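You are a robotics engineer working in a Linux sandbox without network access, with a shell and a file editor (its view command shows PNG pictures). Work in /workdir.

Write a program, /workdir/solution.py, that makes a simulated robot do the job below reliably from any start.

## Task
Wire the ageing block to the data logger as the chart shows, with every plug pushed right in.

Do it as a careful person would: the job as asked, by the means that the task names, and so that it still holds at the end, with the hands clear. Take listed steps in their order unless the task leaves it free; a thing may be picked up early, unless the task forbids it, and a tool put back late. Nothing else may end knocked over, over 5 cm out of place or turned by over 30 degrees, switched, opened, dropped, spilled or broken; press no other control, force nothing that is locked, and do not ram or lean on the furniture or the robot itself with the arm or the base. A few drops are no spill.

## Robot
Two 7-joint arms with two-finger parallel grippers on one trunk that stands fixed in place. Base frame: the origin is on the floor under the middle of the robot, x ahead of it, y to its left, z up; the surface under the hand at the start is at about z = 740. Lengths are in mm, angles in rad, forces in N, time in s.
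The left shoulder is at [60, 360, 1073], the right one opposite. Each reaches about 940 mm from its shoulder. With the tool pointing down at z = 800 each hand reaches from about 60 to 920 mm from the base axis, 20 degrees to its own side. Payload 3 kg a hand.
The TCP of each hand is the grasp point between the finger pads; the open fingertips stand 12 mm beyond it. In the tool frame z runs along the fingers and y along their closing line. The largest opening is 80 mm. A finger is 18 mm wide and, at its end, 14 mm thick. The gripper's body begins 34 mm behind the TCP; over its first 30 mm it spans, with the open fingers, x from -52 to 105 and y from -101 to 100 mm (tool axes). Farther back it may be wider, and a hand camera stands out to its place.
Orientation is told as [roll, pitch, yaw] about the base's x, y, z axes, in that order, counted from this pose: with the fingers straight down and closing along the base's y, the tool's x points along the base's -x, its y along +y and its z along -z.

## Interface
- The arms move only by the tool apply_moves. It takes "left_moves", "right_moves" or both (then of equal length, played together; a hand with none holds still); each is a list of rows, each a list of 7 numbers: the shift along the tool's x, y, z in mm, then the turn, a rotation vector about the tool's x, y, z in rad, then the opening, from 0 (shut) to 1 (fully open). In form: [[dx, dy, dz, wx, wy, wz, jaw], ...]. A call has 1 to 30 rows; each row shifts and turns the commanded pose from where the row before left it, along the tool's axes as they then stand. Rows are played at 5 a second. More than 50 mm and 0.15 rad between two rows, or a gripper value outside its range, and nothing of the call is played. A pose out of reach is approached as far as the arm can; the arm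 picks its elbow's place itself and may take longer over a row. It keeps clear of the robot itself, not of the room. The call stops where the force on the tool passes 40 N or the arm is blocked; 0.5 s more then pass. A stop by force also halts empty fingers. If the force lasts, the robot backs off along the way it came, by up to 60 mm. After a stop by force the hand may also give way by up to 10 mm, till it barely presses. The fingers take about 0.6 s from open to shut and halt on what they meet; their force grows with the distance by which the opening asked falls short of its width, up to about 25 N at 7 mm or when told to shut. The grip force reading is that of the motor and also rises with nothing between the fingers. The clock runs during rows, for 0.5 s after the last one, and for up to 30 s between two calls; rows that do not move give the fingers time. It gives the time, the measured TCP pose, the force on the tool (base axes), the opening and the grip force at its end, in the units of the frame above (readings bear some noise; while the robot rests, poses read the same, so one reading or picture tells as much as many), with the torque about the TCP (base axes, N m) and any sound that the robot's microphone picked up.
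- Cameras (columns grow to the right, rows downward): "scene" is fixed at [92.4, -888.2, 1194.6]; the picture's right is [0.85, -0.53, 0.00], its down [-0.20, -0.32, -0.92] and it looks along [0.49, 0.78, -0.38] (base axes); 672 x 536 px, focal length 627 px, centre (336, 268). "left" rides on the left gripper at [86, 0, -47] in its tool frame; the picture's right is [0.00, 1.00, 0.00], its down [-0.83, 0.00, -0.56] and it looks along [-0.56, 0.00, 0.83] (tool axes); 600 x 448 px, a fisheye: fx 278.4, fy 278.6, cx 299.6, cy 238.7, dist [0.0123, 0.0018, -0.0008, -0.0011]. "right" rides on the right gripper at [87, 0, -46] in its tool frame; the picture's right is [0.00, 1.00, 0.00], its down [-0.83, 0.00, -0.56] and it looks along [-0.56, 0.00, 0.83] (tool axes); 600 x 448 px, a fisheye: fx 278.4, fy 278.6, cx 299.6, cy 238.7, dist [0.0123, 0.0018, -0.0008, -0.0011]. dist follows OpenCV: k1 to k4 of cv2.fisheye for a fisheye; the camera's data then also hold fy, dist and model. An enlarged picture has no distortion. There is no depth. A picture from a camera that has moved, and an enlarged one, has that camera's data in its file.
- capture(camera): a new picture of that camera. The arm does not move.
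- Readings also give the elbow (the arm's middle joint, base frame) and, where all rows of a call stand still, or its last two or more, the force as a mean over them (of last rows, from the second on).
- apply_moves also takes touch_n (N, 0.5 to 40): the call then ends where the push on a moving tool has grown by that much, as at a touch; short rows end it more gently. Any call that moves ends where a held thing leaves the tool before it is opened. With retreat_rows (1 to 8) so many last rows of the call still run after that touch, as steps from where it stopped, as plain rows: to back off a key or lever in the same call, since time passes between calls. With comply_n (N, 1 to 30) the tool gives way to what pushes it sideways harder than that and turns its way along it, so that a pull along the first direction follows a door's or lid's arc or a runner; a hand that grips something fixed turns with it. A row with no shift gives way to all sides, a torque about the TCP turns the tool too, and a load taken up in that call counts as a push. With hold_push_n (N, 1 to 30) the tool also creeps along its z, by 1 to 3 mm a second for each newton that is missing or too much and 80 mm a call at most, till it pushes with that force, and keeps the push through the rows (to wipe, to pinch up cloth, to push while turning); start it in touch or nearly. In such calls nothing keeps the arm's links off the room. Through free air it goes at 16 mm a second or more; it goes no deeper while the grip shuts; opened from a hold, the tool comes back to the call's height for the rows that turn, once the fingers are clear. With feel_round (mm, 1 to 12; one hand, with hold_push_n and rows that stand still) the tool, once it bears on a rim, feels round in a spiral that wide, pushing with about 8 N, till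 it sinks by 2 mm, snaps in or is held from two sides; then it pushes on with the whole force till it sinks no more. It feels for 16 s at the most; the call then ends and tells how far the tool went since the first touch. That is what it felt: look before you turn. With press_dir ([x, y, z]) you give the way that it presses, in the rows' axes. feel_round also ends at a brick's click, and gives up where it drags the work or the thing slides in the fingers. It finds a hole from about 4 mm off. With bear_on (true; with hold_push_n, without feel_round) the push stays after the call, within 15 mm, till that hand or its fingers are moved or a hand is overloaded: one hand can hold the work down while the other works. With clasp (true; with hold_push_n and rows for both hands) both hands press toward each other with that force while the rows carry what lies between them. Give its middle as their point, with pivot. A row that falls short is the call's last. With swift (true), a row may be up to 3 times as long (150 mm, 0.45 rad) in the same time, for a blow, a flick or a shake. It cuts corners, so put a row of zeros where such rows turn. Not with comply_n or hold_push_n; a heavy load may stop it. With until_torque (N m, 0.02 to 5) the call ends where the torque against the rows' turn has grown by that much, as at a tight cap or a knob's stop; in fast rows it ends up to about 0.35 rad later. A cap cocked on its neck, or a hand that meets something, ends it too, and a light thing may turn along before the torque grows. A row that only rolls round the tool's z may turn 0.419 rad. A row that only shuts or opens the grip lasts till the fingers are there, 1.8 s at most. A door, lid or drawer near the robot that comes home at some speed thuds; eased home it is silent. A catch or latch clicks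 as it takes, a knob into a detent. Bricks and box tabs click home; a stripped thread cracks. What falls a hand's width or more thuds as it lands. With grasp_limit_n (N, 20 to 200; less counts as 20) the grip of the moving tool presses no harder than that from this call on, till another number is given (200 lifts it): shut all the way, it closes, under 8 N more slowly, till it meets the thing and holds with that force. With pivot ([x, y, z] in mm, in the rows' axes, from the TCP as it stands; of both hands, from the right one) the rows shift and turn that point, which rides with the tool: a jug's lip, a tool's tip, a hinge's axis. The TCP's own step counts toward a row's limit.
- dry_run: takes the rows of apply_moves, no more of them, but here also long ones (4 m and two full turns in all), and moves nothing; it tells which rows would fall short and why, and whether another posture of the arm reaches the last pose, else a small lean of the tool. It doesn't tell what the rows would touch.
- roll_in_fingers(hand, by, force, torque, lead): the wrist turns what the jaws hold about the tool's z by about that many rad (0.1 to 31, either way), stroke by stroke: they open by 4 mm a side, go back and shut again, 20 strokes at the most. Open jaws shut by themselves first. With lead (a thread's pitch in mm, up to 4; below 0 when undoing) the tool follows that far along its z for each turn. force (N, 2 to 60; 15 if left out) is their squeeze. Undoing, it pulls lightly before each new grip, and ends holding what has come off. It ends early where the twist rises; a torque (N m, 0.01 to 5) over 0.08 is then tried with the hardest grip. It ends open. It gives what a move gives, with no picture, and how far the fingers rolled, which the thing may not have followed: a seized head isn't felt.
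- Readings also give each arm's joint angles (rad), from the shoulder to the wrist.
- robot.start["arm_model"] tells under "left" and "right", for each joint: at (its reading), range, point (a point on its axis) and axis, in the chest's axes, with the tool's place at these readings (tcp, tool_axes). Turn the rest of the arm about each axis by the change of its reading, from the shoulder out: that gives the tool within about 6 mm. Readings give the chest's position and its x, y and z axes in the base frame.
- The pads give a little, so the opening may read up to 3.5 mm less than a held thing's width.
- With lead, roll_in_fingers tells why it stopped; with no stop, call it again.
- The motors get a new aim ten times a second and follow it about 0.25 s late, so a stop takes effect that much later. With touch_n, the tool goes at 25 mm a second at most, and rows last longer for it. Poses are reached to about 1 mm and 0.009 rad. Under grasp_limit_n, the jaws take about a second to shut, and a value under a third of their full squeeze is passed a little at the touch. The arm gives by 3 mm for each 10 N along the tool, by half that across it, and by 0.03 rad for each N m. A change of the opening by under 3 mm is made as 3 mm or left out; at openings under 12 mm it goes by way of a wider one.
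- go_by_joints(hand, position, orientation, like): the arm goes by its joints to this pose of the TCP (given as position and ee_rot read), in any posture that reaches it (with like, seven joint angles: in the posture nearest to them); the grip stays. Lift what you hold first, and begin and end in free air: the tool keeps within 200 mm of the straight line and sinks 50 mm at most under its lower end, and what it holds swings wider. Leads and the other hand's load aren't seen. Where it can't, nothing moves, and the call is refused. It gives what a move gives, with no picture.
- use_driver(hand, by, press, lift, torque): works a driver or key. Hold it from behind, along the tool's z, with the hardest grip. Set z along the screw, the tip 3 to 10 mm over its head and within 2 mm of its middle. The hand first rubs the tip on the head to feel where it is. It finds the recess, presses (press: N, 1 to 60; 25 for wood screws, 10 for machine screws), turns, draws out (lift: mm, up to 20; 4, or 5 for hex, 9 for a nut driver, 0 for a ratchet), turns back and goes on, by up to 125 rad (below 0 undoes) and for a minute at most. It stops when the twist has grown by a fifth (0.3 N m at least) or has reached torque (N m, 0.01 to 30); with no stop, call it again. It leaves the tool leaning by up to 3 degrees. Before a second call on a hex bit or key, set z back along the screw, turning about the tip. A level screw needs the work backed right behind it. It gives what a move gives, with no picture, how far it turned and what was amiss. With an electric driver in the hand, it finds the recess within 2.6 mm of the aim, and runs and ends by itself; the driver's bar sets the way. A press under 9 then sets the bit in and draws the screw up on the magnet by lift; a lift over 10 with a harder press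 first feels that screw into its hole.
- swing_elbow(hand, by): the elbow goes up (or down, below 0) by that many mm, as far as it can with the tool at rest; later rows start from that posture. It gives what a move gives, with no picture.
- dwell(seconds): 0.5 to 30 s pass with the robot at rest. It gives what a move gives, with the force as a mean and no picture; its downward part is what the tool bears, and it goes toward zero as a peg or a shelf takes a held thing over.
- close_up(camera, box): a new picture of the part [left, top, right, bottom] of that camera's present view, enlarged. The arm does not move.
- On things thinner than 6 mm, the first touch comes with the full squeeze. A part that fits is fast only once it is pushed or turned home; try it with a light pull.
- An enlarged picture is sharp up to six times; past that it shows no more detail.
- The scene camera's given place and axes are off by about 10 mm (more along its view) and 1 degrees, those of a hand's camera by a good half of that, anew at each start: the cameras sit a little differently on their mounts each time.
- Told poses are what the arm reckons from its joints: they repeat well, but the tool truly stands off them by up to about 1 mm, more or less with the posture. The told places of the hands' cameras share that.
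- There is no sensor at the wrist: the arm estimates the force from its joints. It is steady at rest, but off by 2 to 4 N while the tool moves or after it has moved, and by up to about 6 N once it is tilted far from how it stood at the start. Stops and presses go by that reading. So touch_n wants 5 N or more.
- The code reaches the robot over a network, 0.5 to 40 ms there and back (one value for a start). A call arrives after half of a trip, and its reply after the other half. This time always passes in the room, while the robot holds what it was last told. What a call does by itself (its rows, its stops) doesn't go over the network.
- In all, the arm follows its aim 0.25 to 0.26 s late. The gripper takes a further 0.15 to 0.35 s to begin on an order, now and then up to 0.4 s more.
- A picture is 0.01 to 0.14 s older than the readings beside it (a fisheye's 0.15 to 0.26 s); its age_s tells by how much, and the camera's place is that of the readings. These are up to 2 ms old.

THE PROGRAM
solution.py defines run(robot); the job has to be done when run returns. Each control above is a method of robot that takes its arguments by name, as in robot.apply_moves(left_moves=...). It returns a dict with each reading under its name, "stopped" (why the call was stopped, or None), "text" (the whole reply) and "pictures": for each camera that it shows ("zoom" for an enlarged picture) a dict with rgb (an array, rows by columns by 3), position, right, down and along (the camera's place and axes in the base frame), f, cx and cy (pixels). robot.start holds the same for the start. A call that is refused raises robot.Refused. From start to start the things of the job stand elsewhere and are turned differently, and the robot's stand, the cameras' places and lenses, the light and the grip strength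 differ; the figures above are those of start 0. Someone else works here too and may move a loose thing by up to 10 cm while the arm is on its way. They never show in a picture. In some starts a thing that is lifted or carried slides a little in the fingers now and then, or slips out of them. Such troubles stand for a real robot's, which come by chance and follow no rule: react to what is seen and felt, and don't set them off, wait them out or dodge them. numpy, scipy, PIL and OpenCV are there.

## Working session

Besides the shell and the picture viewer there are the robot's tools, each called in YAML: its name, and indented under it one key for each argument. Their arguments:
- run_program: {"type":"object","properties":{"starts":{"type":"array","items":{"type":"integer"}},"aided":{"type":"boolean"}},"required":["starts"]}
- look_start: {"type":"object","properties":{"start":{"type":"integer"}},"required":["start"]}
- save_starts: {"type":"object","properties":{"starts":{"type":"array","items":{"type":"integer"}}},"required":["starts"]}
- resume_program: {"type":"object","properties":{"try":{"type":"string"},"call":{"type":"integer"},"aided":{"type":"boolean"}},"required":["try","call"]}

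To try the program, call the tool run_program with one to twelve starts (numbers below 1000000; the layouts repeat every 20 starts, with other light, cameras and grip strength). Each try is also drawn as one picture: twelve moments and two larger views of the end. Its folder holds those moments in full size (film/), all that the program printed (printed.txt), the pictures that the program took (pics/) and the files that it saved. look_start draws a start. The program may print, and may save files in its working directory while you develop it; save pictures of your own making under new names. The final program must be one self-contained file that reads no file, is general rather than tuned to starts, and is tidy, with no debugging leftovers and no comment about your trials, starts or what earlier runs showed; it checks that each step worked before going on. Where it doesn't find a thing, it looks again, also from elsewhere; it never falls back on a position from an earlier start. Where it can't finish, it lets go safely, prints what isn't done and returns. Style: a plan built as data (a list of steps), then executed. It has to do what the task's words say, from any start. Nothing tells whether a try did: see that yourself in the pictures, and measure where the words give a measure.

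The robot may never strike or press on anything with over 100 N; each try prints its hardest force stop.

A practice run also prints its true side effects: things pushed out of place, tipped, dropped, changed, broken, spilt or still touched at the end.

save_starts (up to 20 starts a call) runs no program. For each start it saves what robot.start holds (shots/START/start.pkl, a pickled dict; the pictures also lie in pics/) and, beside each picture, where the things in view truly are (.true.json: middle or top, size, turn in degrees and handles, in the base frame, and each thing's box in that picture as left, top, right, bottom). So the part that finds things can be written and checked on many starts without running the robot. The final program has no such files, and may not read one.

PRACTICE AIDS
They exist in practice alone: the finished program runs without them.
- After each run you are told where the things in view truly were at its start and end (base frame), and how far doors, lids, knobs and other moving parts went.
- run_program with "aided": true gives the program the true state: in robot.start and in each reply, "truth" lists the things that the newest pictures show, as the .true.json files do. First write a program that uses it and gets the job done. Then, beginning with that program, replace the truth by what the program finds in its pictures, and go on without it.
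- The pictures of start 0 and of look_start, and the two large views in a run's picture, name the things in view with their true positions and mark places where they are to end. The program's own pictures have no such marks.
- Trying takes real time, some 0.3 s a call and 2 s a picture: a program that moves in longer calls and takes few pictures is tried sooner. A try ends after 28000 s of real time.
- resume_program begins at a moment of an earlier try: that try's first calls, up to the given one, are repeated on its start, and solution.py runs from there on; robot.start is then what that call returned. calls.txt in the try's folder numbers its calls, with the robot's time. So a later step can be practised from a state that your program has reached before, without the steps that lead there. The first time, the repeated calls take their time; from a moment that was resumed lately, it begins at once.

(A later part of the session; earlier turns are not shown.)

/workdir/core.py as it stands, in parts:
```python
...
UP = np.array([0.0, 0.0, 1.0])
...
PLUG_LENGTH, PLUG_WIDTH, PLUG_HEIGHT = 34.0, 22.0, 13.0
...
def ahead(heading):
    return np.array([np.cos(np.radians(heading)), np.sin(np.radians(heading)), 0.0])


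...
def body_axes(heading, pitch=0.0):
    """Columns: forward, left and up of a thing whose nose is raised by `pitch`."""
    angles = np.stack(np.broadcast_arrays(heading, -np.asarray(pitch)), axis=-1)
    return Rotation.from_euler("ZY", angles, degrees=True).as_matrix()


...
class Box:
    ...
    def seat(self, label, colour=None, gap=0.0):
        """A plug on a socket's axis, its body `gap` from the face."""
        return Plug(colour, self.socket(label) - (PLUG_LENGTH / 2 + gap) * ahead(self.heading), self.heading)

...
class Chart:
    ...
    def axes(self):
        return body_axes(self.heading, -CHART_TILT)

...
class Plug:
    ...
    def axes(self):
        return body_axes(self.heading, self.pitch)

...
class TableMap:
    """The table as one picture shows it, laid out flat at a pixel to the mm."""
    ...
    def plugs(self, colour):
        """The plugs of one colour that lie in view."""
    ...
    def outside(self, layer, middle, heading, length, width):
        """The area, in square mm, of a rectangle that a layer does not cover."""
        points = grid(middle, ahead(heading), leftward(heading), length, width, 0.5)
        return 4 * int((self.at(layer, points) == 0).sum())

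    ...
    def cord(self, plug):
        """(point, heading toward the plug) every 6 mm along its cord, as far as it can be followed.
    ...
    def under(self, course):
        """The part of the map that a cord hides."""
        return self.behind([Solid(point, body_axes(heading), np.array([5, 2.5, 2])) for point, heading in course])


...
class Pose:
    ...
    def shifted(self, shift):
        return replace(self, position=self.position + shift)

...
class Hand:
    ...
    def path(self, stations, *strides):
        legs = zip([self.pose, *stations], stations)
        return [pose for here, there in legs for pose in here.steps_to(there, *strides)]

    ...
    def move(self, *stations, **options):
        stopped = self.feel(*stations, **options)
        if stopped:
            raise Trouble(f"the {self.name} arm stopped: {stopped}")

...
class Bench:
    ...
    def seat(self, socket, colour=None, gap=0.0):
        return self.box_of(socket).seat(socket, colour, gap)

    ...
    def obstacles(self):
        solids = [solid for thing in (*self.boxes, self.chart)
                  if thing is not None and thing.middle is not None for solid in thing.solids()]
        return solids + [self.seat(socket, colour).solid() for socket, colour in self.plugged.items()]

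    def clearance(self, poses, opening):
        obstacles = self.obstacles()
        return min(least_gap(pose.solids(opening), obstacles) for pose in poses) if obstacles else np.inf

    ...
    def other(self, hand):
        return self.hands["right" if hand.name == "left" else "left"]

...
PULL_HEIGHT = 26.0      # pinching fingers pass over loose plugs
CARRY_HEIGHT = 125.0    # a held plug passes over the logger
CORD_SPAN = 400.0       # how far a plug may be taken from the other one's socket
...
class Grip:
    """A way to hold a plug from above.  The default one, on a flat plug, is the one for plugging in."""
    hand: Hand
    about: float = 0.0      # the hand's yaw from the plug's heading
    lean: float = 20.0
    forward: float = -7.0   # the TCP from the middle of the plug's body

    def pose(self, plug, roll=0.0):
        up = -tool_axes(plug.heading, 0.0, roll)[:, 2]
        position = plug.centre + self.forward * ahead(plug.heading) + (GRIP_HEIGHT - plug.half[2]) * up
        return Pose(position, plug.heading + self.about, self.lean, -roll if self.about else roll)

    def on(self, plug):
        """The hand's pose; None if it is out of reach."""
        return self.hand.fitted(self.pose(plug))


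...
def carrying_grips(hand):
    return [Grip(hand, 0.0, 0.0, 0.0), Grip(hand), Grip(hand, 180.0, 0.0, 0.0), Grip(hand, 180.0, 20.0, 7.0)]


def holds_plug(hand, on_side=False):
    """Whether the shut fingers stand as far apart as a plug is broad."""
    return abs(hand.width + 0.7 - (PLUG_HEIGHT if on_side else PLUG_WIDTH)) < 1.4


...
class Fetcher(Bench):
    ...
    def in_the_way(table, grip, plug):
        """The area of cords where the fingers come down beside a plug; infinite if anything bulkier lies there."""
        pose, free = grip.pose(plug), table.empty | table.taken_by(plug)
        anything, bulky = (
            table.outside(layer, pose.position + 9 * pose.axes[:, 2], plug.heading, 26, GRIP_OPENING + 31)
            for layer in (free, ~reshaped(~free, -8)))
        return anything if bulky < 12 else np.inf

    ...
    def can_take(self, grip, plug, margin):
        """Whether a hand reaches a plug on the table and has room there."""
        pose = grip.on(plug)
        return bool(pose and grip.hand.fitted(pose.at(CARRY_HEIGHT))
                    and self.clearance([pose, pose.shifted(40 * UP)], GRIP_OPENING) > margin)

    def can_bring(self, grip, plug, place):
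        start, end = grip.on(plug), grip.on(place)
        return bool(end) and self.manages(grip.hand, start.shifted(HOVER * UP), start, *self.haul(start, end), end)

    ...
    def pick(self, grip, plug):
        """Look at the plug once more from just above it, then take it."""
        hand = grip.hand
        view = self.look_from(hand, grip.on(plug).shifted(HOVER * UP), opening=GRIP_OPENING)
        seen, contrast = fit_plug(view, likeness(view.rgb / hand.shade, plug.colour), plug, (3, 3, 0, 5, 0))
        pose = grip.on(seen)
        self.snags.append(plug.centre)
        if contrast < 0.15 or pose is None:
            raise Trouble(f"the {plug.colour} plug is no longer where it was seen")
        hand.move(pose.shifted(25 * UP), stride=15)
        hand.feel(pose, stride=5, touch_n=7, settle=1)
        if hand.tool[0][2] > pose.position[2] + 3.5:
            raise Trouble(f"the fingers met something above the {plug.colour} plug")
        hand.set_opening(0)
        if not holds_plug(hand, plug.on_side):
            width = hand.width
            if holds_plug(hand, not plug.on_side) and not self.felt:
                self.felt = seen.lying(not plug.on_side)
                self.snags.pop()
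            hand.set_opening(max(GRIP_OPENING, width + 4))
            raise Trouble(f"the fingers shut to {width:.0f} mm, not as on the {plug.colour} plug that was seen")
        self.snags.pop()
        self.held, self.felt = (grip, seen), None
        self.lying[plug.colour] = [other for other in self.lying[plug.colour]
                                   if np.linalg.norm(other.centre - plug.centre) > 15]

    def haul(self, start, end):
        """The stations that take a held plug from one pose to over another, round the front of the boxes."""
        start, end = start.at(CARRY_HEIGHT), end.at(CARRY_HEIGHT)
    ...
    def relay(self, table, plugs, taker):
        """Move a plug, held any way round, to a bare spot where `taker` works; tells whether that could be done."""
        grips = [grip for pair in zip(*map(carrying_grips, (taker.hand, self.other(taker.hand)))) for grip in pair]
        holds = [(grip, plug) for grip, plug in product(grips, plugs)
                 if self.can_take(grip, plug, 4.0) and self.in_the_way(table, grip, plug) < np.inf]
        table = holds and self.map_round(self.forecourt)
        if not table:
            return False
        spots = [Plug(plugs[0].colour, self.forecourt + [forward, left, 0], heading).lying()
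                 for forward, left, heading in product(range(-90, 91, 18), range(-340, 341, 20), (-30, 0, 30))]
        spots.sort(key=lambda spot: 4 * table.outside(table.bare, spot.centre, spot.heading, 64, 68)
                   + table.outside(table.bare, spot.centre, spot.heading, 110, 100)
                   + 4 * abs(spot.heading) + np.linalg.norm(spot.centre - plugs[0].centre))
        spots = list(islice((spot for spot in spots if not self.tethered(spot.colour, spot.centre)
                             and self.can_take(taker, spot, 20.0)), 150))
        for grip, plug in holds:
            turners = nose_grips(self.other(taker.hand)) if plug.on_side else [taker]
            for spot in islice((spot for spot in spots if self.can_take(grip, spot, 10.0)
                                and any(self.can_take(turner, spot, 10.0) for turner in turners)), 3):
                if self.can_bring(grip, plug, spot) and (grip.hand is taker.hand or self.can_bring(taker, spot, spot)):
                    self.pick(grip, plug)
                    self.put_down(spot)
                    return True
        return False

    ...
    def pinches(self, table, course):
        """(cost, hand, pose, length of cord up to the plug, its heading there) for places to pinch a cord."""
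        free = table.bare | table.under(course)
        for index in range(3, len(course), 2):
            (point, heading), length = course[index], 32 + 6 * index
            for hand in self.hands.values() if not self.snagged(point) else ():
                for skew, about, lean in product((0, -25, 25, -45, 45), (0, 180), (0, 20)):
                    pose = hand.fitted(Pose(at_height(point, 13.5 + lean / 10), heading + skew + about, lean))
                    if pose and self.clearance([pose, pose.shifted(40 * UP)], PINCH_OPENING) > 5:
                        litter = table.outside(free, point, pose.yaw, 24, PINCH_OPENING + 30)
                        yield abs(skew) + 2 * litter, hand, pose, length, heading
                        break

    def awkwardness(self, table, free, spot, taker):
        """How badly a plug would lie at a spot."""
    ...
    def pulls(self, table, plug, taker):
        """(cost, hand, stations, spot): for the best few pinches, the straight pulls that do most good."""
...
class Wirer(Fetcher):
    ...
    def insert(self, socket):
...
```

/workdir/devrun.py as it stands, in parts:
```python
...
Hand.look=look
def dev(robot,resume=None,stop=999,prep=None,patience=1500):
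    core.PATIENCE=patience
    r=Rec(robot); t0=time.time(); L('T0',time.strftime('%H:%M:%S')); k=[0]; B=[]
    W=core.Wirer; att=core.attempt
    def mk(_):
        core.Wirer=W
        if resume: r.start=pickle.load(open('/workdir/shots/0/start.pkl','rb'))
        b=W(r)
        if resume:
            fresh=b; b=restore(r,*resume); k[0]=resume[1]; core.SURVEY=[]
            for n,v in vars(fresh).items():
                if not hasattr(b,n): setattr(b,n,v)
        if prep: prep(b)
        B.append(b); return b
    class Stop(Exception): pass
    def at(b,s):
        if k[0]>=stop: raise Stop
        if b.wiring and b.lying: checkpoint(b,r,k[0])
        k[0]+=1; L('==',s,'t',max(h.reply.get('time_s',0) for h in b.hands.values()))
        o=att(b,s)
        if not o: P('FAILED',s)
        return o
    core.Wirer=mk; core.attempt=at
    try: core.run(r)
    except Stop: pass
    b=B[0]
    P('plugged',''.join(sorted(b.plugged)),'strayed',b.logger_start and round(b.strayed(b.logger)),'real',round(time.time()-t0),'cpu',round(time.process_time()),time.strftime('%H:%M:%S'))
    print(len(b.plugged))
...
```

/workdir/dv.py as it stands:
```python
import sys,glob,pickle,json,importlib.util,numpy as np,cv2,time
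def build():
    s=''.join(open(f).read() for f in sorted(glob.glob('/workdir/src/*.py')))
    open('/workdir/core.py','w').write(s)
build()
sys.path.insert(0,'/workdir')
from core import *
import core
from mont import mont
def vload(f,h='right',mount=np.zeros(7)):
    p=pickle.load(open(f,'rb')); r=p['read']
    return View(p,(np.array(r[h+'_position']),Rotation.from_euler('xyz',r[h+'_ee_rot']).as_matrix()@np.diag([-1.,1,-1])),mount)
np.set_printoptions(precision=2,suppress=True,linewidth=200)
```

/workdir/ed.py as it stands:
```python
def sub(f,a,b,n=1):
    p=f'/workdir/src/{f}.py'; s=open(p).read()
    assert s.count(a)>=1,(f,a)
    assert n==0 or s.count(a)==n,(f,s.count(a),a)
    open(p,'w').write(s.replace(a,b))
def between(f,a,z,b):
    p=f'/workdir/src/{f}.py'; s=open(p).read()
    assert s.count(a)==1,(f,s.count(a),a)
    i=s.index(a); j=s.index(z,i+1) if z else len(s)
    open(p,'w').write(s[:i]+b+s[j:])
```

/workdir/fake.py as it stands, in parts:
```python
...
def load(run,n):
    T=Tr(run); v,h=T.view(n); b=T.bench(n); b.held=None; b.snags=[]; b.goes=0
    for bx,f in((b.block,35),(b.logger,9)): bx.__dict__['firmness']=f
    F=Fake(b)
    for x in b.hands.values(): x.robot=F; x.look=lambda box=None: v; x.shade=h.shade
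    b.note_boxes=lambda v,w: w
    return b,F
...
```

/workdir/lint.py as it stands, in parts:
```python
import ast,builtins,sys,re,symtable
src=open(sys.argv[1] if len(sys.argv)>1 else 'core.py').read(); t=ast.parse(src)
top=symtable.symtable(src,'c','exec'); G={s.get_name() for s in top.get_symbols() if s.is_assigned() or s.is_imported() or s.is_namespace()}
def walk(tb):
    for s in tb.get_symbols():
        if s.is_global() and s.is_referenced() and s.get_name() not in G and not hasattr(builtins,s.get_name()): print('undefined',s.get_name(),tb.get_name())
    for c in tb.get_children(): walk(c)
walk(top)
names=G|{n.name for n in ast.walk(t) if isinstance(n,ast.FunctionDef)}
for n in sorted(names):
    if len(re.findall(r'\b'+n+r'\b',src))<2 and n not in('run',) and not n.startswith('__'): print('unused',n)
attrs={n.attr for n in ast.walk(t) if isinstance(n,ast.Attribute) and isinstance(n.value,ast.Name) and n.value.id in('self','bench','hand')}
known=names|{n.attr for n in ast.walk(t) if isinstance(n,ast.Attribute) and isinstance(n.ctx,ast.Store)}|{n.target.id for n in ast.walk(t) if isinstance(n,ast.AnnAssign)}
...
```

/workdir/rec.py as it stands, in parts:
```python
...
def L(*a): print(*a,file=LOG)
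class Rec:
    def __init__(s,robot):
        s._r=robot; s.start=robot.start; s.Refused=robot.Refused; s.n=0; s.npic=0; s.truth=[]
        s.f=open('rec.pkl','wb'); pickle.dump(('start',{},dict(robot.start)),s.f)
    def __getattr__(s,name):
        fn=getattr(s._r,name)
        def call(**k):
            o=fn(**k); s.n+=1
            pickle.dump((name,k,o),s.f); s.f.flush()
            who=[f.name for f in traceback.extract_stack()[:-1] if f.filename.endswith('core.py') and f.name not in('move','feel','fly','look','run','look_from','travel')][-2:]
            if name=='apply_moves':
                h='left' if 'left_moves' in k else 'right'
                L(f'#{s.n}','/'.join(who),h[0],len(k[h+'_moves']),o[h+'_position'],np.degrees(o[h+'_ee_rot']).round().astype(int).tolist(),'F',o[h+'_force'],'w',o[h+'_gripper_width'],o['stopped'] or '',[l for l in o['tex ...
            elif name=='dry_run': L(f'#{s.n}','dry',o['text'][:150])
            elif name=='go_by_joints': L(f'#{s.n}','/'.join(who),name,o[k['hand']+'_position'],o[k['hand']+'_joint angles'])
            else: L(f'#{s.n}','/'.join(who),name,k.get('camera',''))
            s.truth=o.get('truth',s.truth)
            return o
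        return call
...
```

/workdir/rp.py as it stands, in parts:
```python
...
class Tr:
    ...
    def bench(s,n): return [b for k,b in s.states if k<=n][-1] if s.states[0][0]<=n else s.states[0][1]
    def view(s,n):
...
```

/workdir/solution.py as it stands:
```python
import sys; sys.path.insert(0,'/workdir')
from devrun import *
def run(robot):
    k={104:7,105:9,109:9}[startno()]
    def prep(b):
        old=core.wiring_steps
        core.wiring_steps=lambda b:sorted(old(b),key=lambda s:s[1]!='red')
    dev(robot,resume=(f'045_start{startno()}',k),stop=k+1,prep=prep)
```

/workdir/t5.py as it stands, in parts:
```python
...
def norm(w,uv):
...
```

View /workdir/v/m.png

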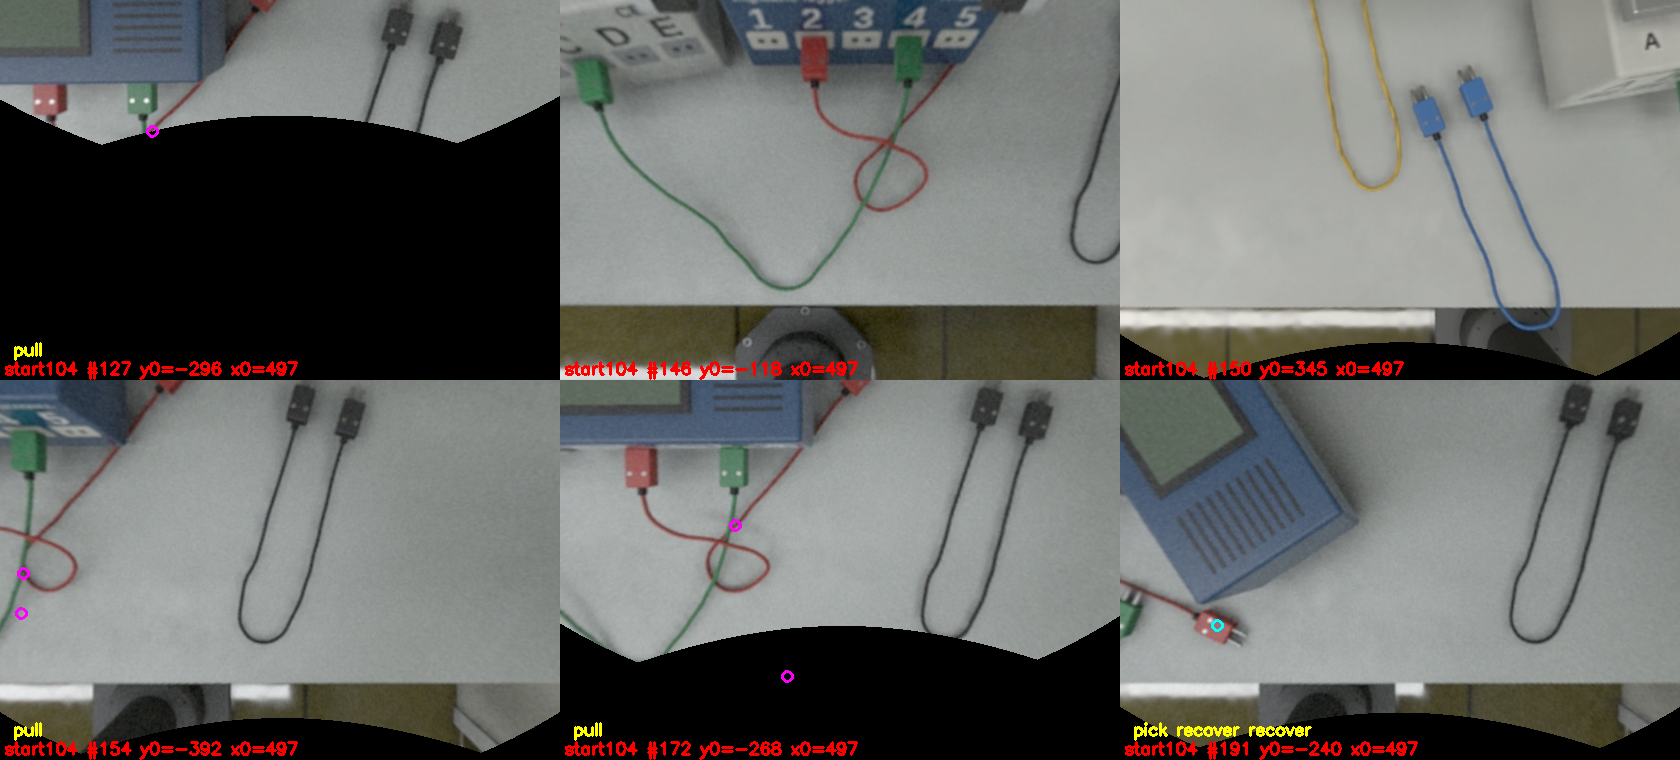

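```bash
cd /workdir
cat > t51.py <<'E'
from rp import *
import re
from multiprocessing import Pool
def job(d):
    run=d[5:]; T=Tr(run); L=open(d+'/log.txt').read().split('\n'); out=[]
    for i,l in enumerate(L):
        if l.startswith('== (') and 'connect' in l: colour=l.split("'")[3]
        if 'map_round capture' in l: n=int(l.split()[0][1:]); who=l.split()[1]
        if l.startswith('  > pull'):
            m=re.search(r'\[([^\]]*)\]\), (-?\d+), (\d+)',l); p=np.array([float(x) for x in m[1].split(',')]); yaw=float(m[2])
            nxt=[]
            for x in L[i+1:i+16]:
                if x.startswith('  > ') : break
                nxt.append(x)
            so=[x for x in nxt if 'pull/set_opening' in x]
            if not so: continue
            b=T.bench(n); v,h=T.view(n); t=TableMap(v,h.shade,b.obstacles(),380)
            pl=t.plugs(colour) or [b.seat(s,c) for s,c in b.plugged.items() if c==colour]
            cs=[t.cord(q)[:50] for q in pl]; cs=[c for c in cs if c]
            if not cs: continue
            c=min(cs,key=lambda c:min(np.linalg.norm((q-p)[:2]) for q,_ in c))
            lit=t.outside(t.bare|t.under(c),p,yaw,24,PINCH_OPENING+30)
            pu=[x for x in nxt if '/pull ' in x and 'reach' not in x]
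            z=float(re.search(r'\[([^\]]*)\]',so[0])[1].split(',')[2])
            out.append((lit,run,colour,'len',32+6*int(np.argmin([np.linalg.norm((q-p)[:2]) for q,_ in c])),'lean',m[3],'dz',round(z-p[2],1),'w',so[0].split(' w ')[1][:4],(re.search(r'row \d+',pu[0]) or ['ok'])[0] if pu else '-'))
    return out
if __name__=='__main__':
    with Pool(2) as P: O=sum(P.map(job,sorted(x for a in sys.argv[1:] for x in glob.glob(f'runs/{a}*'))),[])
    O.sort()
    z=[o for o in O if o[0]<20]; print(len(z),'clean; ok',sum(o[-1]=='ok' for o in z))
    for o in O:
        if o[0]>=20 or o[-1]!='ok': print(*o)
E
time python t51.py 045 047 048 049
```

```text
46 clean; ok 42
0 045_start102 yellow len 98 lean 20 dz 2.3 w 0.0  -
0 045_start102 yellow len 158 lean 0 dz 0.7 w 3.1  row 10
0 047_start104 red len 62 lean 0 dz 1.2 w 2.9  row 4
16 049_start109 red len 134 lean 20 dz 2.7 w 0.0  -
40 047_start104 red len 254 lean 0 dz 5.9 w 0.0  -
40 048_start105 red len 206 lean 0 dz 2.6 w 2.9  row 3
52 048_start105 red len 146 lean 20 dz 2.9 w 0.0  -
56 047_start104 red len 182 lean 20 dz 2.5 w 0.0  -
64 048_start105 red len 158 lean 20 dz 5.6 w 0.0  -
68 049_start109 red len 68 lean 20 dz 3.2 w 0.0  -
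68 049_start109 red len 134 lean 20 dz 2.3 w 0.0  -
76 047_start104 red len 194 lean 20 dz 0.3 w 1.6  row 10
76 049_start109 red len 62 lean 20 dz 32.7 w 0.0  -
84 048_start105 red len 134 lean 20 dz 4.6 w 0.0  -
84 049_start109 red len 134 lean 20 dz 2.7 w 0.0  -
108 049_start109 red len 146 lean 20 dz 5.6 w 0.0  -
112 049_start109 red len 122 lean 20 dz -0.5 w 3.5  row 3
116 048_start105 red len 164 lean 20 dz 9.7 w 0.0  -
144 049_start109 red len 74 lean 20 dz 27.3 w 0.0  -
148 049_start109 red len 86 lean 20 dz 2.3 w 2.6  row 3
148 049_start109 red len 164 lean 20 dz 6.4 w 2.6  row 3
164 048_start105 red len 170 lean 0 dz 2.6 w 2.9  row 10
184 049_start109 red len 86 lean 20 dz 2.6 w 2.2  row 3
188 049_start109 red len 98 lean 20 dz 2.6 w 0.0  -
224 049_start109 red len 158 lean 20 dz 2.2 w 0.0  -
236 049_start109 red len 170 lean 0 dz 2.5 w 0.0  -
240 049_start109 red len 140 lean 20 dz 2.8 w 0.0  -
328 049_start109 red len 122 lean 20 dz 2.9 w 2.2  row 3
352 049_start109 red len 116 lean 20 dz 2.5 w 0.0  -
420 049_start109 red len 116 lean 20 dz 2.6 w 0.0  -
real	0m23.401s
user	0m36.779s
sys	0m2.382s
```

```bash
cd /workdir && python - <<'E'
from ed import *
sub('g_fetch','''    forward: float = -7.0   # the TCP from the middle of the plug's body

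    def pose(self, plug, roll=0.0):
''','''    forward: float = -7.0   # the TCP from the middle of the plug's body
    skew: float = 0.0       # by how much the shutting fingers turn the plug

    @property
    def opening(self):
        return GRIP_OPENING + 0.45 * abs(self.skew)

    def pose(self, plug, roll=0.0):
''')
sub('g_fetch','return Pose(position, plug.heading + self.about, self.lean,','return Pose(position, plug.heading + self.about + self.skew, self.lean,')
sub('g_fetch','''    return [Grip(hand, 0.0, 0.0, 0.0), Grip(hand), Grip(hand, 180.0, 0.0, 0.0), Grip(hand, 180.0, 20.0, 7.0)]
''','''    """The square grips, then those that get at a plug by a wall: at one end, leaning far and askew."""
    square = [Grip(hand, 0.0, 0.0, 0.0), Grip(hand), Grip(hand, 180.0, 0.0, 0.0), Grip(hand, 180.0, 20.0, 7.0)]
    return square + [Grip(hand, about, 28.0, forward, skew) for skew in (0, 12, -12, 22, -22, 32, -32)
                     for about, forward in ((180.0, 15.0), (0.0, -12.0))]
''')
sub('g_fetch','''pose.position + 9 * pose.axes[:, 2], plug.heading, 26, GRIP_OPENING + 31)''','''pose.position + 9 * pose.axes[:, 2], pose.yaw, 26, grip.opening + 31)''')
sub('g_fetch','''self.clearance([pose, pose.shifted(40 * UP)], GRIP_OPENING) > margin)''','''self.clearance([pose, pose.shifted(40 * UP)], grip.opening) > margin)''')
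sub('g_fetch','''grip.on(plug).shifted(HOVER * UP), opening=GRIP_OPENING)''','''grip.on(plug).shifted(HOVER * UP), opening=grip.opening)''')
sub('g_fetch','''                        litter = table.outside(free, point, pose.yaw, 24, PINCH_OPENING + 30)
                        yield abs(skew) + 2 * litter, hand, pose, length, heading
                        break
''','''                        litter = table.outside(free, point, pose.yaw, 24, PINCH_OPENING + 30)
                        if litter <= PINCH_LITTER:
                            yield abs(skew) + 2 * litter, hand, pose, length, heading
                        break
''')
sub('g_fetch','''CARRY_HEIGHT = 125.0''','''PINCH_LITTER = 24       # square mm; among other cords a pinch misses, or hooks one of them
CARRY_HEIGHT = 125.0''')
E
cat > t49.py <<'E'
from ov import *
for run,k,n in (('045_start104',7,127),('045_start105',9,191),('045_start109',9,180)):
    T=Tr(run); b=pickle.load(open(f'runs/{run}/state_{k}.pkl','rb'))[1]
    def table(n):
        v,h=T.view(n); return TableMap(v,h.shade,b.obstacles(),380)
    t=table(n); plugs=t.plugs('red'); t2=table(n+3); p=plugs[0]
    print(run,(p.centre-b.logger.middle)@body_axes(b.logger.heading),p.heading-b.logger.heading)
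    for g in carrying_grips(b.hands['right']):
        c=b.clearance([g.pose(p),g.pose(p).shifted(40*UP)],g.opening)
        if c>-8: print('   ',g.about,g.lean,g.skew,bool(g.on(p)),round(c,1),b.in_the_way(t,g,p))
    print('  pulls',[(round(c),s[0].position[:2]) for c,_,s,_ in b.pulls(t2,p,Grip(b.hands['left']))][:3])
E
python t49.py
```

```text
045_start104 [  73.55 -148.59  -38.5 ] -39.677946351172125
    180.0 20.0 0.0 True -8.0 32
    180.0 28.0 0 True 5.9 4
    180.0 28.0 12 True -7.4 28
    180.0 28.0 -12 True 18.9 0
    180.0 28.0 -22 True 20.8 0
    180.0 28.0 -32 True 21.8 0
  pulls [(836, array([ 505.68, -121.2 ])), (875, array([ 505.68, -121.2 ])), (836, array([ 505.68, -121.2 ]))]
045_start105 [  10.25 -123.54  -38.5 ] -53.86785093086597
    180.0 28.0 -22 True 0.0 0
    180.0 28.0 -32 True 2.4 0
  pulls []
045_start109 [   4.98 -124.42  -38.5 ] -53.58960993315603
    180.0 28.0 -22 True 0.8 16
    180.0 28.0 -32 True 3.1 0
  pulls [(259, array([ 631.11, -140.97])), (261, array([ 631.11, -140.97])), (259, array([ 631.11, -140.97]))]
```

```bash
cd /workdir && python - <<'E'
from ed import *
sub('g_fetch','((180.0, 15.0), (0.0, -12.0))','((180.0, 18.0), (0.0, -12.0))')
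sub('g_fetch','''    def pose(self, plug, roll=0.0):
''','''    @property
    def squared(self):
        return replace(self, skew=0.0)

    def pose(self, plug, roll=0.0):
''')
sub('g_fetch','start, end = grip.on(plug), grip.on(place)','start, end = grip.on(plug), grip.squared.on(place)')
sub('g_fetch','''        if not holds_plug(hand, plug.on_side):
            width''','''        if not (hand.width > PLUG_HEIGHT - 2 if grip.skew else holds_plug(hand, plug.on_side)):
            width''')
sub('g_fetch','self.held, self.felt = (grip, seen), None','self.held, self.felt = (grip.squared, seen), None')
sub('g_fetch','''        holds = [(grip, plug) for grip, plug in product(grips, plugs)
                 if self.can_take(grip, plug, 4.0) and self.in_the_way(table, grip, plug) < np.inf]
''','''        holds = [(self.in_the_way(table, grip, plug) + 3 * rank, grip, plug)
                 for (rank, grip), plug in product(enumerate(grips), plugs) if self.can_take(grip, plug, 2.5)]
        holds = sorted((hold for hold in holds if hold[0] < np.inf), key=lambda hold: hold[0])[:8]
''')
sub('g_fetch','''        for grip, plug in holds:
''','''        for _, grip, plug in holds:
''')
sub('g_fetch','if self.can_take(grip, spot, 10.0)\n','if self.can_take(grip.squared, spot, 10.0)\n')
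E
python t49.py; python lint.py
python - <<'E'
s=open('/workdir/rec.py').read()
if 'LIMIT' not in s:
    s=s.replace("            o=fn(**k); s.n+=1\n","            if time.time()-s.t0>LIMIT[0]: raise Halt\n            o=fn(**k); s.n+=1\n").replace("class Rec:","LIMIT=[1e9]\nclass Halt(Exception): pass\nclass Rec:").replace("s._r=robot;","s.t0=time.time(); s._r=robot;")
    open('/workdir/rec.py','w').write(s)
    s=open('/workdir/devrun.py').read()
    s=s.replace("except Stop: pass","except (Stop,Halt): pass").replace("patience=1500):\n","patience=1500,limit=3000):\n    LIMIT[0]=limit\n")
    open('/workdir/devrun.py','w').write(s)
E
sed -i 's/prep=prep)/prep=prep,limit=420)/' solution.py
```

```text
045_start104 [  73.55 -148.59  -38.5 ] -39.677946351172125
    180.0 20.0 0.0 True -8.0 32
    180.0 28.0 0 True 8.9 4
    180.0 28.0 12 True -4.4 8
    180.0 28.0 -12 True 21.8 0
    180.0 28.0 -22 True 22.7 0
    180.0 28.0 -32 True 23.7 0
  pulls [(836, array([ 505.68, -121.2 ])), (875, array([ 505.68, -121.2 ])), (836, array([ 505.68, -121.2 ]))]
045_start105 [  10.25 -123.54  -38.5 ] -53.86785093086597
    180.0 28.0 -22 True 2.4 0
    180.0 28.0 -32 True 4.8 0
  pulls []
045_start109 [   4.98 -124.42  -38.5 ] -53.58960993315603
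    180.0 28.0 -22 True 3.2 0
    180.0 28.0 -32 True 5.5 0
  pulls [(259, array([ 631.11, -140.97])), (261, array([ 631.11, -140.97])), (259, array([ 631.11, -140.97]))]
unknown attrs set()
long []
```

resume_program:
  try: "045_start109"
  call: 177

```text
start 109: the program ran to its end; ended at 413 s after 39 calls; force stops 0; side effects: none; picture: runs/050_start109/film.png
truly, at the start (base frame, mm): red lead middle [663.0, -335.0, 742.0]; red plug middle [804.0, -323.0, 746.0], turned -96.0 degrees; red plug middle [799.0, -373.0, 746.0], turned -96.0 degrees; yellow lead middle [565.0, 365.0, 742.0]; yellow plug middle [692.0, 426.0, 746.0], turned -74.0 degrees; yellow plug middle [705.0, 378.0, 746.0], turned -75.0 degrees; green lead middle [588.0, 28.0, 742.0]; green plug middle [618.0, -110.0, 746.0], turned -178.0 degrees; green plug middle [568.0, -111.0, 746.0], turned -178.0 degrees; blue lead middle [463.0, 257.0, 741.0]; blue plug middle [591.0, 317.0, 746.0], turned -75.0 degrees; blue plug middle [604.0, 268.0, 746.0], turned -75.0 degrees; black lead middle [457.0, -395.0, 741.0]; black plug middle [597.0, -375.0, 746.0], turned -92.0 degrees; black plug middle [595.0, -425.0, 746.0], turned -92.0 degrees; data logger middle [736.0, -138.0, 790.0], turned -89.0 degrees
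truly, at the end (base frame, mm): red lead middle [600.0, 33.0, 769.0]; red plug middle [670.0, 166.0, 785.0], turned -83.0 degrees; red plug middle [693.0, -96.0, 785.0], turned -90.0 degrees; yellow lead middle [565.0, 365.0, 742.0]; yellow plug middle [692.0, 426.0, 746.0], turned -74.0 degrees; yellow plug middle [705.0, 378.0, 746.0], turned -75.0 degrees; green lead middle [588.0, -50.0, 760.0]; green plug middle [693.0, -176.0, 785.0], turned -91.0 degrees; green plug middle [678.0, 87.0, 785.0], turned -83.0 degrees; blue lead middle [589.0, -88.0, 763.0]; blue plug middle [692.0, -216.0, 785.0], turned -91.0 degrees; blue plug middle [683.0, 47.0, 785.0], turned -83.0 degrees; black lead middle [457.0, -395.0, 741.0]; black plug middle [597.0, -375.0, 746.0], turned -92.0 degrees; black plug middle [595.0, -425.0, 746.0], turned -92.0 degrees; ageing block middle [751.0, 95.0, 800.0], turned -84.0 degrees
6
```

```bash
cd /workdir; cat > lf <<'E'
#!/bin/bash
sed 's/stopped in row/STOP/; s/(.*hand): the force on the tool passed its limit//; s/(.* hand): the force on the tool changed.*/touch/; s/array//g' /workdir/runs/$1*/log.txt | grep -v " dry " | cut -c1-${2:-140}
E
chmod +x lf; ./lf 050 | head -60
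```

```text
T0 09:42:52
== checkpoint 9 call 177
== ('connect', 'red', 'A') t 339.4
#179 find_plugs/map_round r 12 [750.6, -322.4, 992.1] [0, 2, 0] F [0.0, 1.1, 1.8] w 80.0  
#180 find_plugs/map_round capture right
#182 relay/map_round r 11 [582.0, -24.6, 973.4] [0, 14, 0] F [-1.4, -0.5, 3.2] w 80.0  
#183 relay/map_round capture right
#185 manages/park r 13 [371.2, -470.6, 1020.0] [0, 0, 0] F [-1.4, -0.1, 2.4] w 80.0  
  > pick ('right', 180.0, 28.0) (([ 710.7, -261.5,  746.5]), -54, '')
#187 relay/pick r 19 [720.6, -276.7, 841.4] [0, -28, 104] F [-0.5, -0.5, 1.4] w 39.4  
#188 relay/pick capture right
#189 relay/pick r 5 [721.1, -276.6, 780.7] [0, -28, 104] F [-3.2, -0.4, 2.1] w 39.4  
#190 relay/pick r 6 [720.9, -276.5, 755.8] [0, -28, 104] F [0.3, 1.7, 2.9] w 39.4  
#191 pick/set_opening r 5 [719.5, -278.6, 756.0] [0, -28, 104] F [-4.1, -2.3, 2.2] w 24.2  
  > put_down (([ 551.3, -284.5,  746.5]), 0, '')
#192 put_down/carry r 25 [570.2, -283.1, 865.6] [0, -28, 180] F [-1.2, 0.0, 2.3] w 21.4  
#193 put_down/lay_down r 6 [569.3, -283.5, 781.8] [0, -28, -180] F [0.2, -0.5, 3.8] w 21.4  
#194 put_down/lay_down r 5 [570.3, -284.3, 773.2] [0, -28, 180] F [0.6, 0.6, 4.5] w 21.3 STOP 4 touch
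#195 lay_down/set_opening r 5 [569.3, -284.0, 773.2] [0, -28, 180] F [0.0, -0.6, 2.9] w 30.2  
#196 put_down/lay_down r 3 [569.2, -284.0, 822.5] [0, -28, 180] F [-0.8, -1.7, 0.7] w 30.2  
#197 put_down/lay_down r 4 [568.9, -284.0, 853.0] [0, -28, 180] F [-1.3, 0.1, 2.5] w 79.7  
#199 find_plugs/map_round r 30 [563.7, -284.1, 973.6] [0, 15, 0] F [0.1, -1.2, 1.5] w 79.7  
#200 find_plugs/map_round capture right
#201 manages/park r 7 [369.4, -469.7, 1019.5] [0, 0, 0] F [0.5, 0.5, 2.1] w 79.7  
  > pick ('left', 0.0, 20.0) (([ 569.6, -290.1,  746.5]), -51, '')
#203 fetch/pick l 22 [563.0, -284.7, 837.3] [0, -20, -51] F [0.8, 0.4, 0.7] w 28.6  
#204 fetch/pick capture left
#205 fetch/pick l 4 [565.3, -283.3, 779.4] [0, -20, -52] F [0.4, 0.2, 0.8] w 28.6  
#206 fetch/pick l 6 [565.8, -283.5, 755.0] [0, -20, -52] F [-0.3, 0.6, -0.1] w 28.6  
#207 pick/set_opening l 5 [565.9, -283.5, 755.2] [0, -20, -52] F [0.0, 0.1, 0.5] w 21.3  
  > offer A 1.0
#208 offer/carry l 25 [599.9, 158.2, 864.1] [0, -20, 6] F [0.2, 0.2, -1.1] w 21.3  
#209 offer/sight l 3 [600.0, 158.1, 886.2] [0, -20, 6] F [1.4, 2.8, -0.1] w 21.3  
#210 offer/sight capture left
#211 insert/offer l 15 [638.7, 162.0, 794.6] [0, -21, 7] F [0.3, 0.3, -1.3] w 21.3  
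#212 press/feel_for_hole l 2 [654.1, 164.4, 793.3] [0, -20, 7] F [2.5, -0.1, -2.1] w 21.3 STOP 2 (left hand): it sank and bears again, or is
#213 press/push_home l 2 [659.4, 165.0, 793.1] [0, -19, 7] F [-14.8, 2.3, 2.1] w 21.3  ['heard: snap']
#214 press/let_go l 2 [659.4, 165.0, 793.0] [0, -19, 7] F [-2.4, 1.6, -0.7] w 21.3  
#215 let_go/set_opening l 5 [659.4, 165.0, 793.1] [0, -19, 6] F [2.0, 0.4, -1.1] w 27.4  
#216 press/let_go l 4 [651.7, 163.8, 833.1] [0, -19, 6] F [-0.5, 0.0, 0.3] w 27.4  
!! plugged 245ACD strayed 29 real 165 cpu 3 09:45:37
```

resume_program:
  try: "045_start105"
  call: 188

```text
start 105: the program ran to its end; ended at 467 s after 61 calls; force stops 1, the hardest at 40 N; side effects: none; picture: runs/051_start105/film.png
truly, at the start (base frame, mm): red lead middle [621.0, -279.0, 742.0]; red plug middle [762.0, -275.0, 746.0], turned -98.0 degrees; red plug middle [755.0, -324.0, 746.0], turned -98.0 degrees; yellow lead middle [482.0, 355.0, 744.0]; yellow plug middle [583.0, 451.0, 746.0], turned -55.0 degrees; yellow plug middle [613.0, 411.0, 746.0], turned -55.0 degrees; green lead middle [554.0, -36.0, 742.0]; green plug middle [492.0, -163.0, 746.0], turned 144.0 degrees; green plug middle [452.0, -133.0, 746.0], turned 144.0 degrees; blue lead middle [441.0, 358.0, 743.0]; blue plug middle [573.0, 312.0, 747.0], turned -119.0 degrees; blue plug middle [552.0, 270.0, 746.0], turned -121.0 degrees; black lead middle [486.0, -324.0, 742.0]; black plug middle [627.0, -321.0, 746.0], turned -99.0 degrees; black plug middle [619.0, -371.0, 746.0], turned -99.0 degrees; data logger middle [670.0, -93.0, 790.0], turned -95.0 degrees
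truly, at the end (base frame, mm): red lead middle [534.0, 100.0, 769.0]; red plug middle [624.0, 235.0, 785.0], turned -92.0 degrees; red plug middle [613.0, -49.0, 785.0], turned -93.0 degrees; yellow lead middle [480.0, 359.0, 742.0]; yellow plug middle [583.0, 451.0, 746.0], turned -55.0 degrees; yellow plug middle [613.0, 411.0, 746.0], turned -55.0 degrees; green lead middle [549.0, 40.0, 761.0]; green plug middle [608.0, -128.0, 785.0], turned -96.0 degrees; green plug middle [621.0, 155.0, 785.0], turned -93.0 degrees; blue lead middle [520.0, -20.0, 764.0]; blue plug middle [605.0, -168.0, 785.0], turned -95.0 degrees; blue plug middle [619.0, 115.0, 785.0], turned -93.0 degrees; black lead middle [486.0, -324.0, 742.0]; black plug middle [627.0, -321.0, 746.0], turned -99.0 degrees; black plug middle [619.0, -371.0, 746.0], turned -99.0 degrees; ageing block middle [694.0, 152.0, 800.0], turned -93.0 degrees
6
```

resume_program:
  try: "045_start104"
  call: 124

```text
start 104: the program ran to its end; ended at 363 s after 61 calls; force stops 0; side effects: none; picture: runs/052_start104/film.png
truly, at the start (base frame, mm): red lead middle [654.0, -289.0, 742.0]; red plug middle [798.0, -296.0, 746.0], turned -110.0 degrees; red plug middle [781.0, -343.0, 746.0], turned -110.0 degrees; yellow lead middle [601.0, 388.0, 742.0]; yellow plug middle [731.0, 442.0, 746.0], turned -78.0 degrees; yellow plug middle [742.0, 393.0, 746.0], turned -78.0 degrees; green lead middle [567.0, -2.0, 742.0]; green plug middle [555.0, -146.0, 746.0], turned 155.0 degrees; green plug middle [510.0, -125.0, 746.0], turned 155.0 degrees; blue lead middle [457.0, 242.0, 742.0]; blue plug middle [576.0, 318.0, 746.0], turned -67.0 degrees; blue plug middle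 [595.0, 272.0, 746.0], turned -67.0 degrees; black lead middle [523.0, -399.0, 742.0]; black plug middle [663.0, -413.0, 746.0], turned -106.0 degrees; black plug middle [650.0, -461.0, 746.0], turned -106.0 degrees; ageing block middle [657.0, 105.0, 800.0], turned -80.0 degrees
truly, at the end (base frame, mm): red lead middle [509.0, 28.0, 770.0]; red plug middle [579.0, 176.0, 785.0], turned -82.0 degrees; red plug middle [605.0, -97.0, 785.0], turned -89.0 degrees; yellow lead middle [601.0, 388.0, 742.0]; yellow plug middle [731.0, 442.0, 746.0], turned -78.0 degrees; yellow plug middle [742.0, 393.0, 746.0], turned -78.0 degrees; green lead middle [481.0, -53.0, 759.0]; green plug middle [589.0, 97.0, 785.0], turned -83.0 degrees; green plug middle [606.0, -177.0, 785.0], turned -90.0 degrees; blue lead middle [457.0, 242.0, 742.0]; blue plug middle [576.0, 318.0, 746.0], turned -67.0 degrees; blue plug middle [595.0, 272.0, 746.0], turned -67.0 degrees; black lead middle [523.0, -399.0, 742.0]; black plug middle [663.0, -413.0, 746.0], turned -106.0 degrees; black plug middle [650.0, -461.0, 746.0], turned -106.0 degrees; ageing block middle [661.0, 106.0, 800.0], turned -83.0 degrees
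4
```

```bash
cd /workdir; for r in 051 052; do ./sm2 $r; ./lf $r | grep "  > \|pick/set_op\|put_down/\|!!\|heard"; done
```

```text
start105  9:redA=pd!A.rpdpoF | 245ACD strayed 11 real 209
      A the right arm stopped: stopped in row  (right hand): the held thing left the tool; the com
  > pick ('right', 180.0, 28.0) (([ 618.2, -215.5,  746.5]), -58, '')
#203 pick/set_opening r 5 [625.7, -236.9, 756.4] [0, -28, 89] F [-11.4, -13.8, 2.8] w 26.3  
  > put_down (([ 459.2, -228.7,  746.5]), 0, '')
#204 put_down/carry r 26 [628.9, -232.1, 816.0] [0, -28, 89] F [-2.3, -1.0, 0.6] w 0.0 STOP 3 (right hand): the held thing left the tool; th
!! connect red A: the right arm stopped: STOP 3 (right hand): the held thing left the tool; the commanded pose is now the measured one
  > recover
  > pick ('right', 180.0, 28.0) (([ 617.1, -214.9,  746.5]), -63, '')
#224 pick/set_opening r 5 [621.8, -232.6, 756.3] [0, -28, 95] F [-9.3, -3.3, 2.4] w 23.4  
  > put_down (([ 461. , -227.5,  746.5]), 0, '')
#225 put_down/carry r 25 [480.0, -225.9, 865.0] [0, -28, 180] F [0.7, -1.0, 0.3] w 20.9  
#226 put_down/lay_down r 6 [479.6, -226.0, 782.0] [0, -28, 180] F [0.6, 0.2, 1.4] w 20.9  
#227 put_down/lay_down r 5 [479.8, -225.9, 775.0] [0, -28, 180] F [0.5, -0.3, 2.7] w 20.9 STOP 4 touch
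#229 put_down/lay_down r 3 [479.1, -226.7, 824.6] [-1, -28, 180] F [0.3, -0.2, -0.5] w 29.9  
#230 put_down/lay_down r 4 [479.1, -226.0, 854.5] [0, -28, 180] F [-1.1, -0.5, 0.6] w 79.6  
  > pick ('left', 0.0, 20.0) (([ 459.1, -242.1,  746.5]), -74, '')
#240 pick/set_opening l 5 [457.6, -233.2, 755.4] [0, -20, -74] F [0.5, -2.5, -2.8] w 21.2  
  > offer A 1.0
!! plugged 245ACD strayed 11 real 209 cpu 4 09:50:17
start104  7:redA=pdpoLo | 24AC strayed 13 real 312
  > pick ('right', 180.0, 28.0) (([ 693.2, -283.9,  746.5]), -39, '')
#139 pick/set_opening r 5 [706.4, -295.3, 756.8] [0, -28, 141] F [1.8, 1.1, 1.9] w 21.1  
  > put_down (([ 477.1, -281.3,  746.5]), 0, '')
#140 put_down/carry r 16 [495.0, -281.4, 865.3] [0, -28, 180] F [2.4, 0.7, 0.0] w 21.1  
#141 put_down/lay_down r 6 [495.0, -281.4, 781.3] [0, -28, 180] F [1.8, -0.6, 2.1] w 21.1  
#142 put_down/lay_down r 5 [494.4, -281.1, 757.8] [0, -28, -180] F [2.1, 0.7, 2.3] w 21.1  
#144 put_down/lay_down r 3 [495.2, -281.8, 807.3] [0, -28, 180] F [1.5, 0.4, -0.8] w 30.1  
#145 put_down/lay_down r 4 [495.5, -281.4, 837.3] [0, -28, -180] F [1.4, 1.3, 0.6] w 80.0  
  > pick ('left', 0.0, 20.0) (([ 482.5, -284. ,  746.5]), -34, '')
#155 pick/set_opening l 5 [475.2, -280.5, 756.5] [0, -20, -33] F [2.0, -0.4, 3.1] w 21.1  
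  > offer A 1.0
  > level
  > offer A 1.0
#182 press/push_home l 2 [569.7, 174.9, 793.7] [0, -20, 8] F [-13.1, 1.9, 0.5] w 21.1  ['heard: snap']
!! plugged 24AC strayed 13 real 312 cpu 3 09:56:26
```

```bash
cd /workdir && python - <<'E'
from ed import *
sub('g_fetch','''                                   if np.linalg.norm(other.centre - plug.centre) > 15]
''','''                                   if np.linalg.norm(other.centre - plug.centre) > 15]
        if grip.skew:   # the wall may have kept it from turning
            hand.move(pose.shifted(2 * UP - 12 * ahead(pose.yaw)), stride=6, settle=1)
''')
E
python -c "import dv"; python lint.py; cat > solution.py <<'E'
import sys; sys.path.insert(0,'/workdir')
from devrun import dev
def run(robot): dev(robot,patience=2000,limit=2700)
E
```

```text
unknown attrs set()
long []
```

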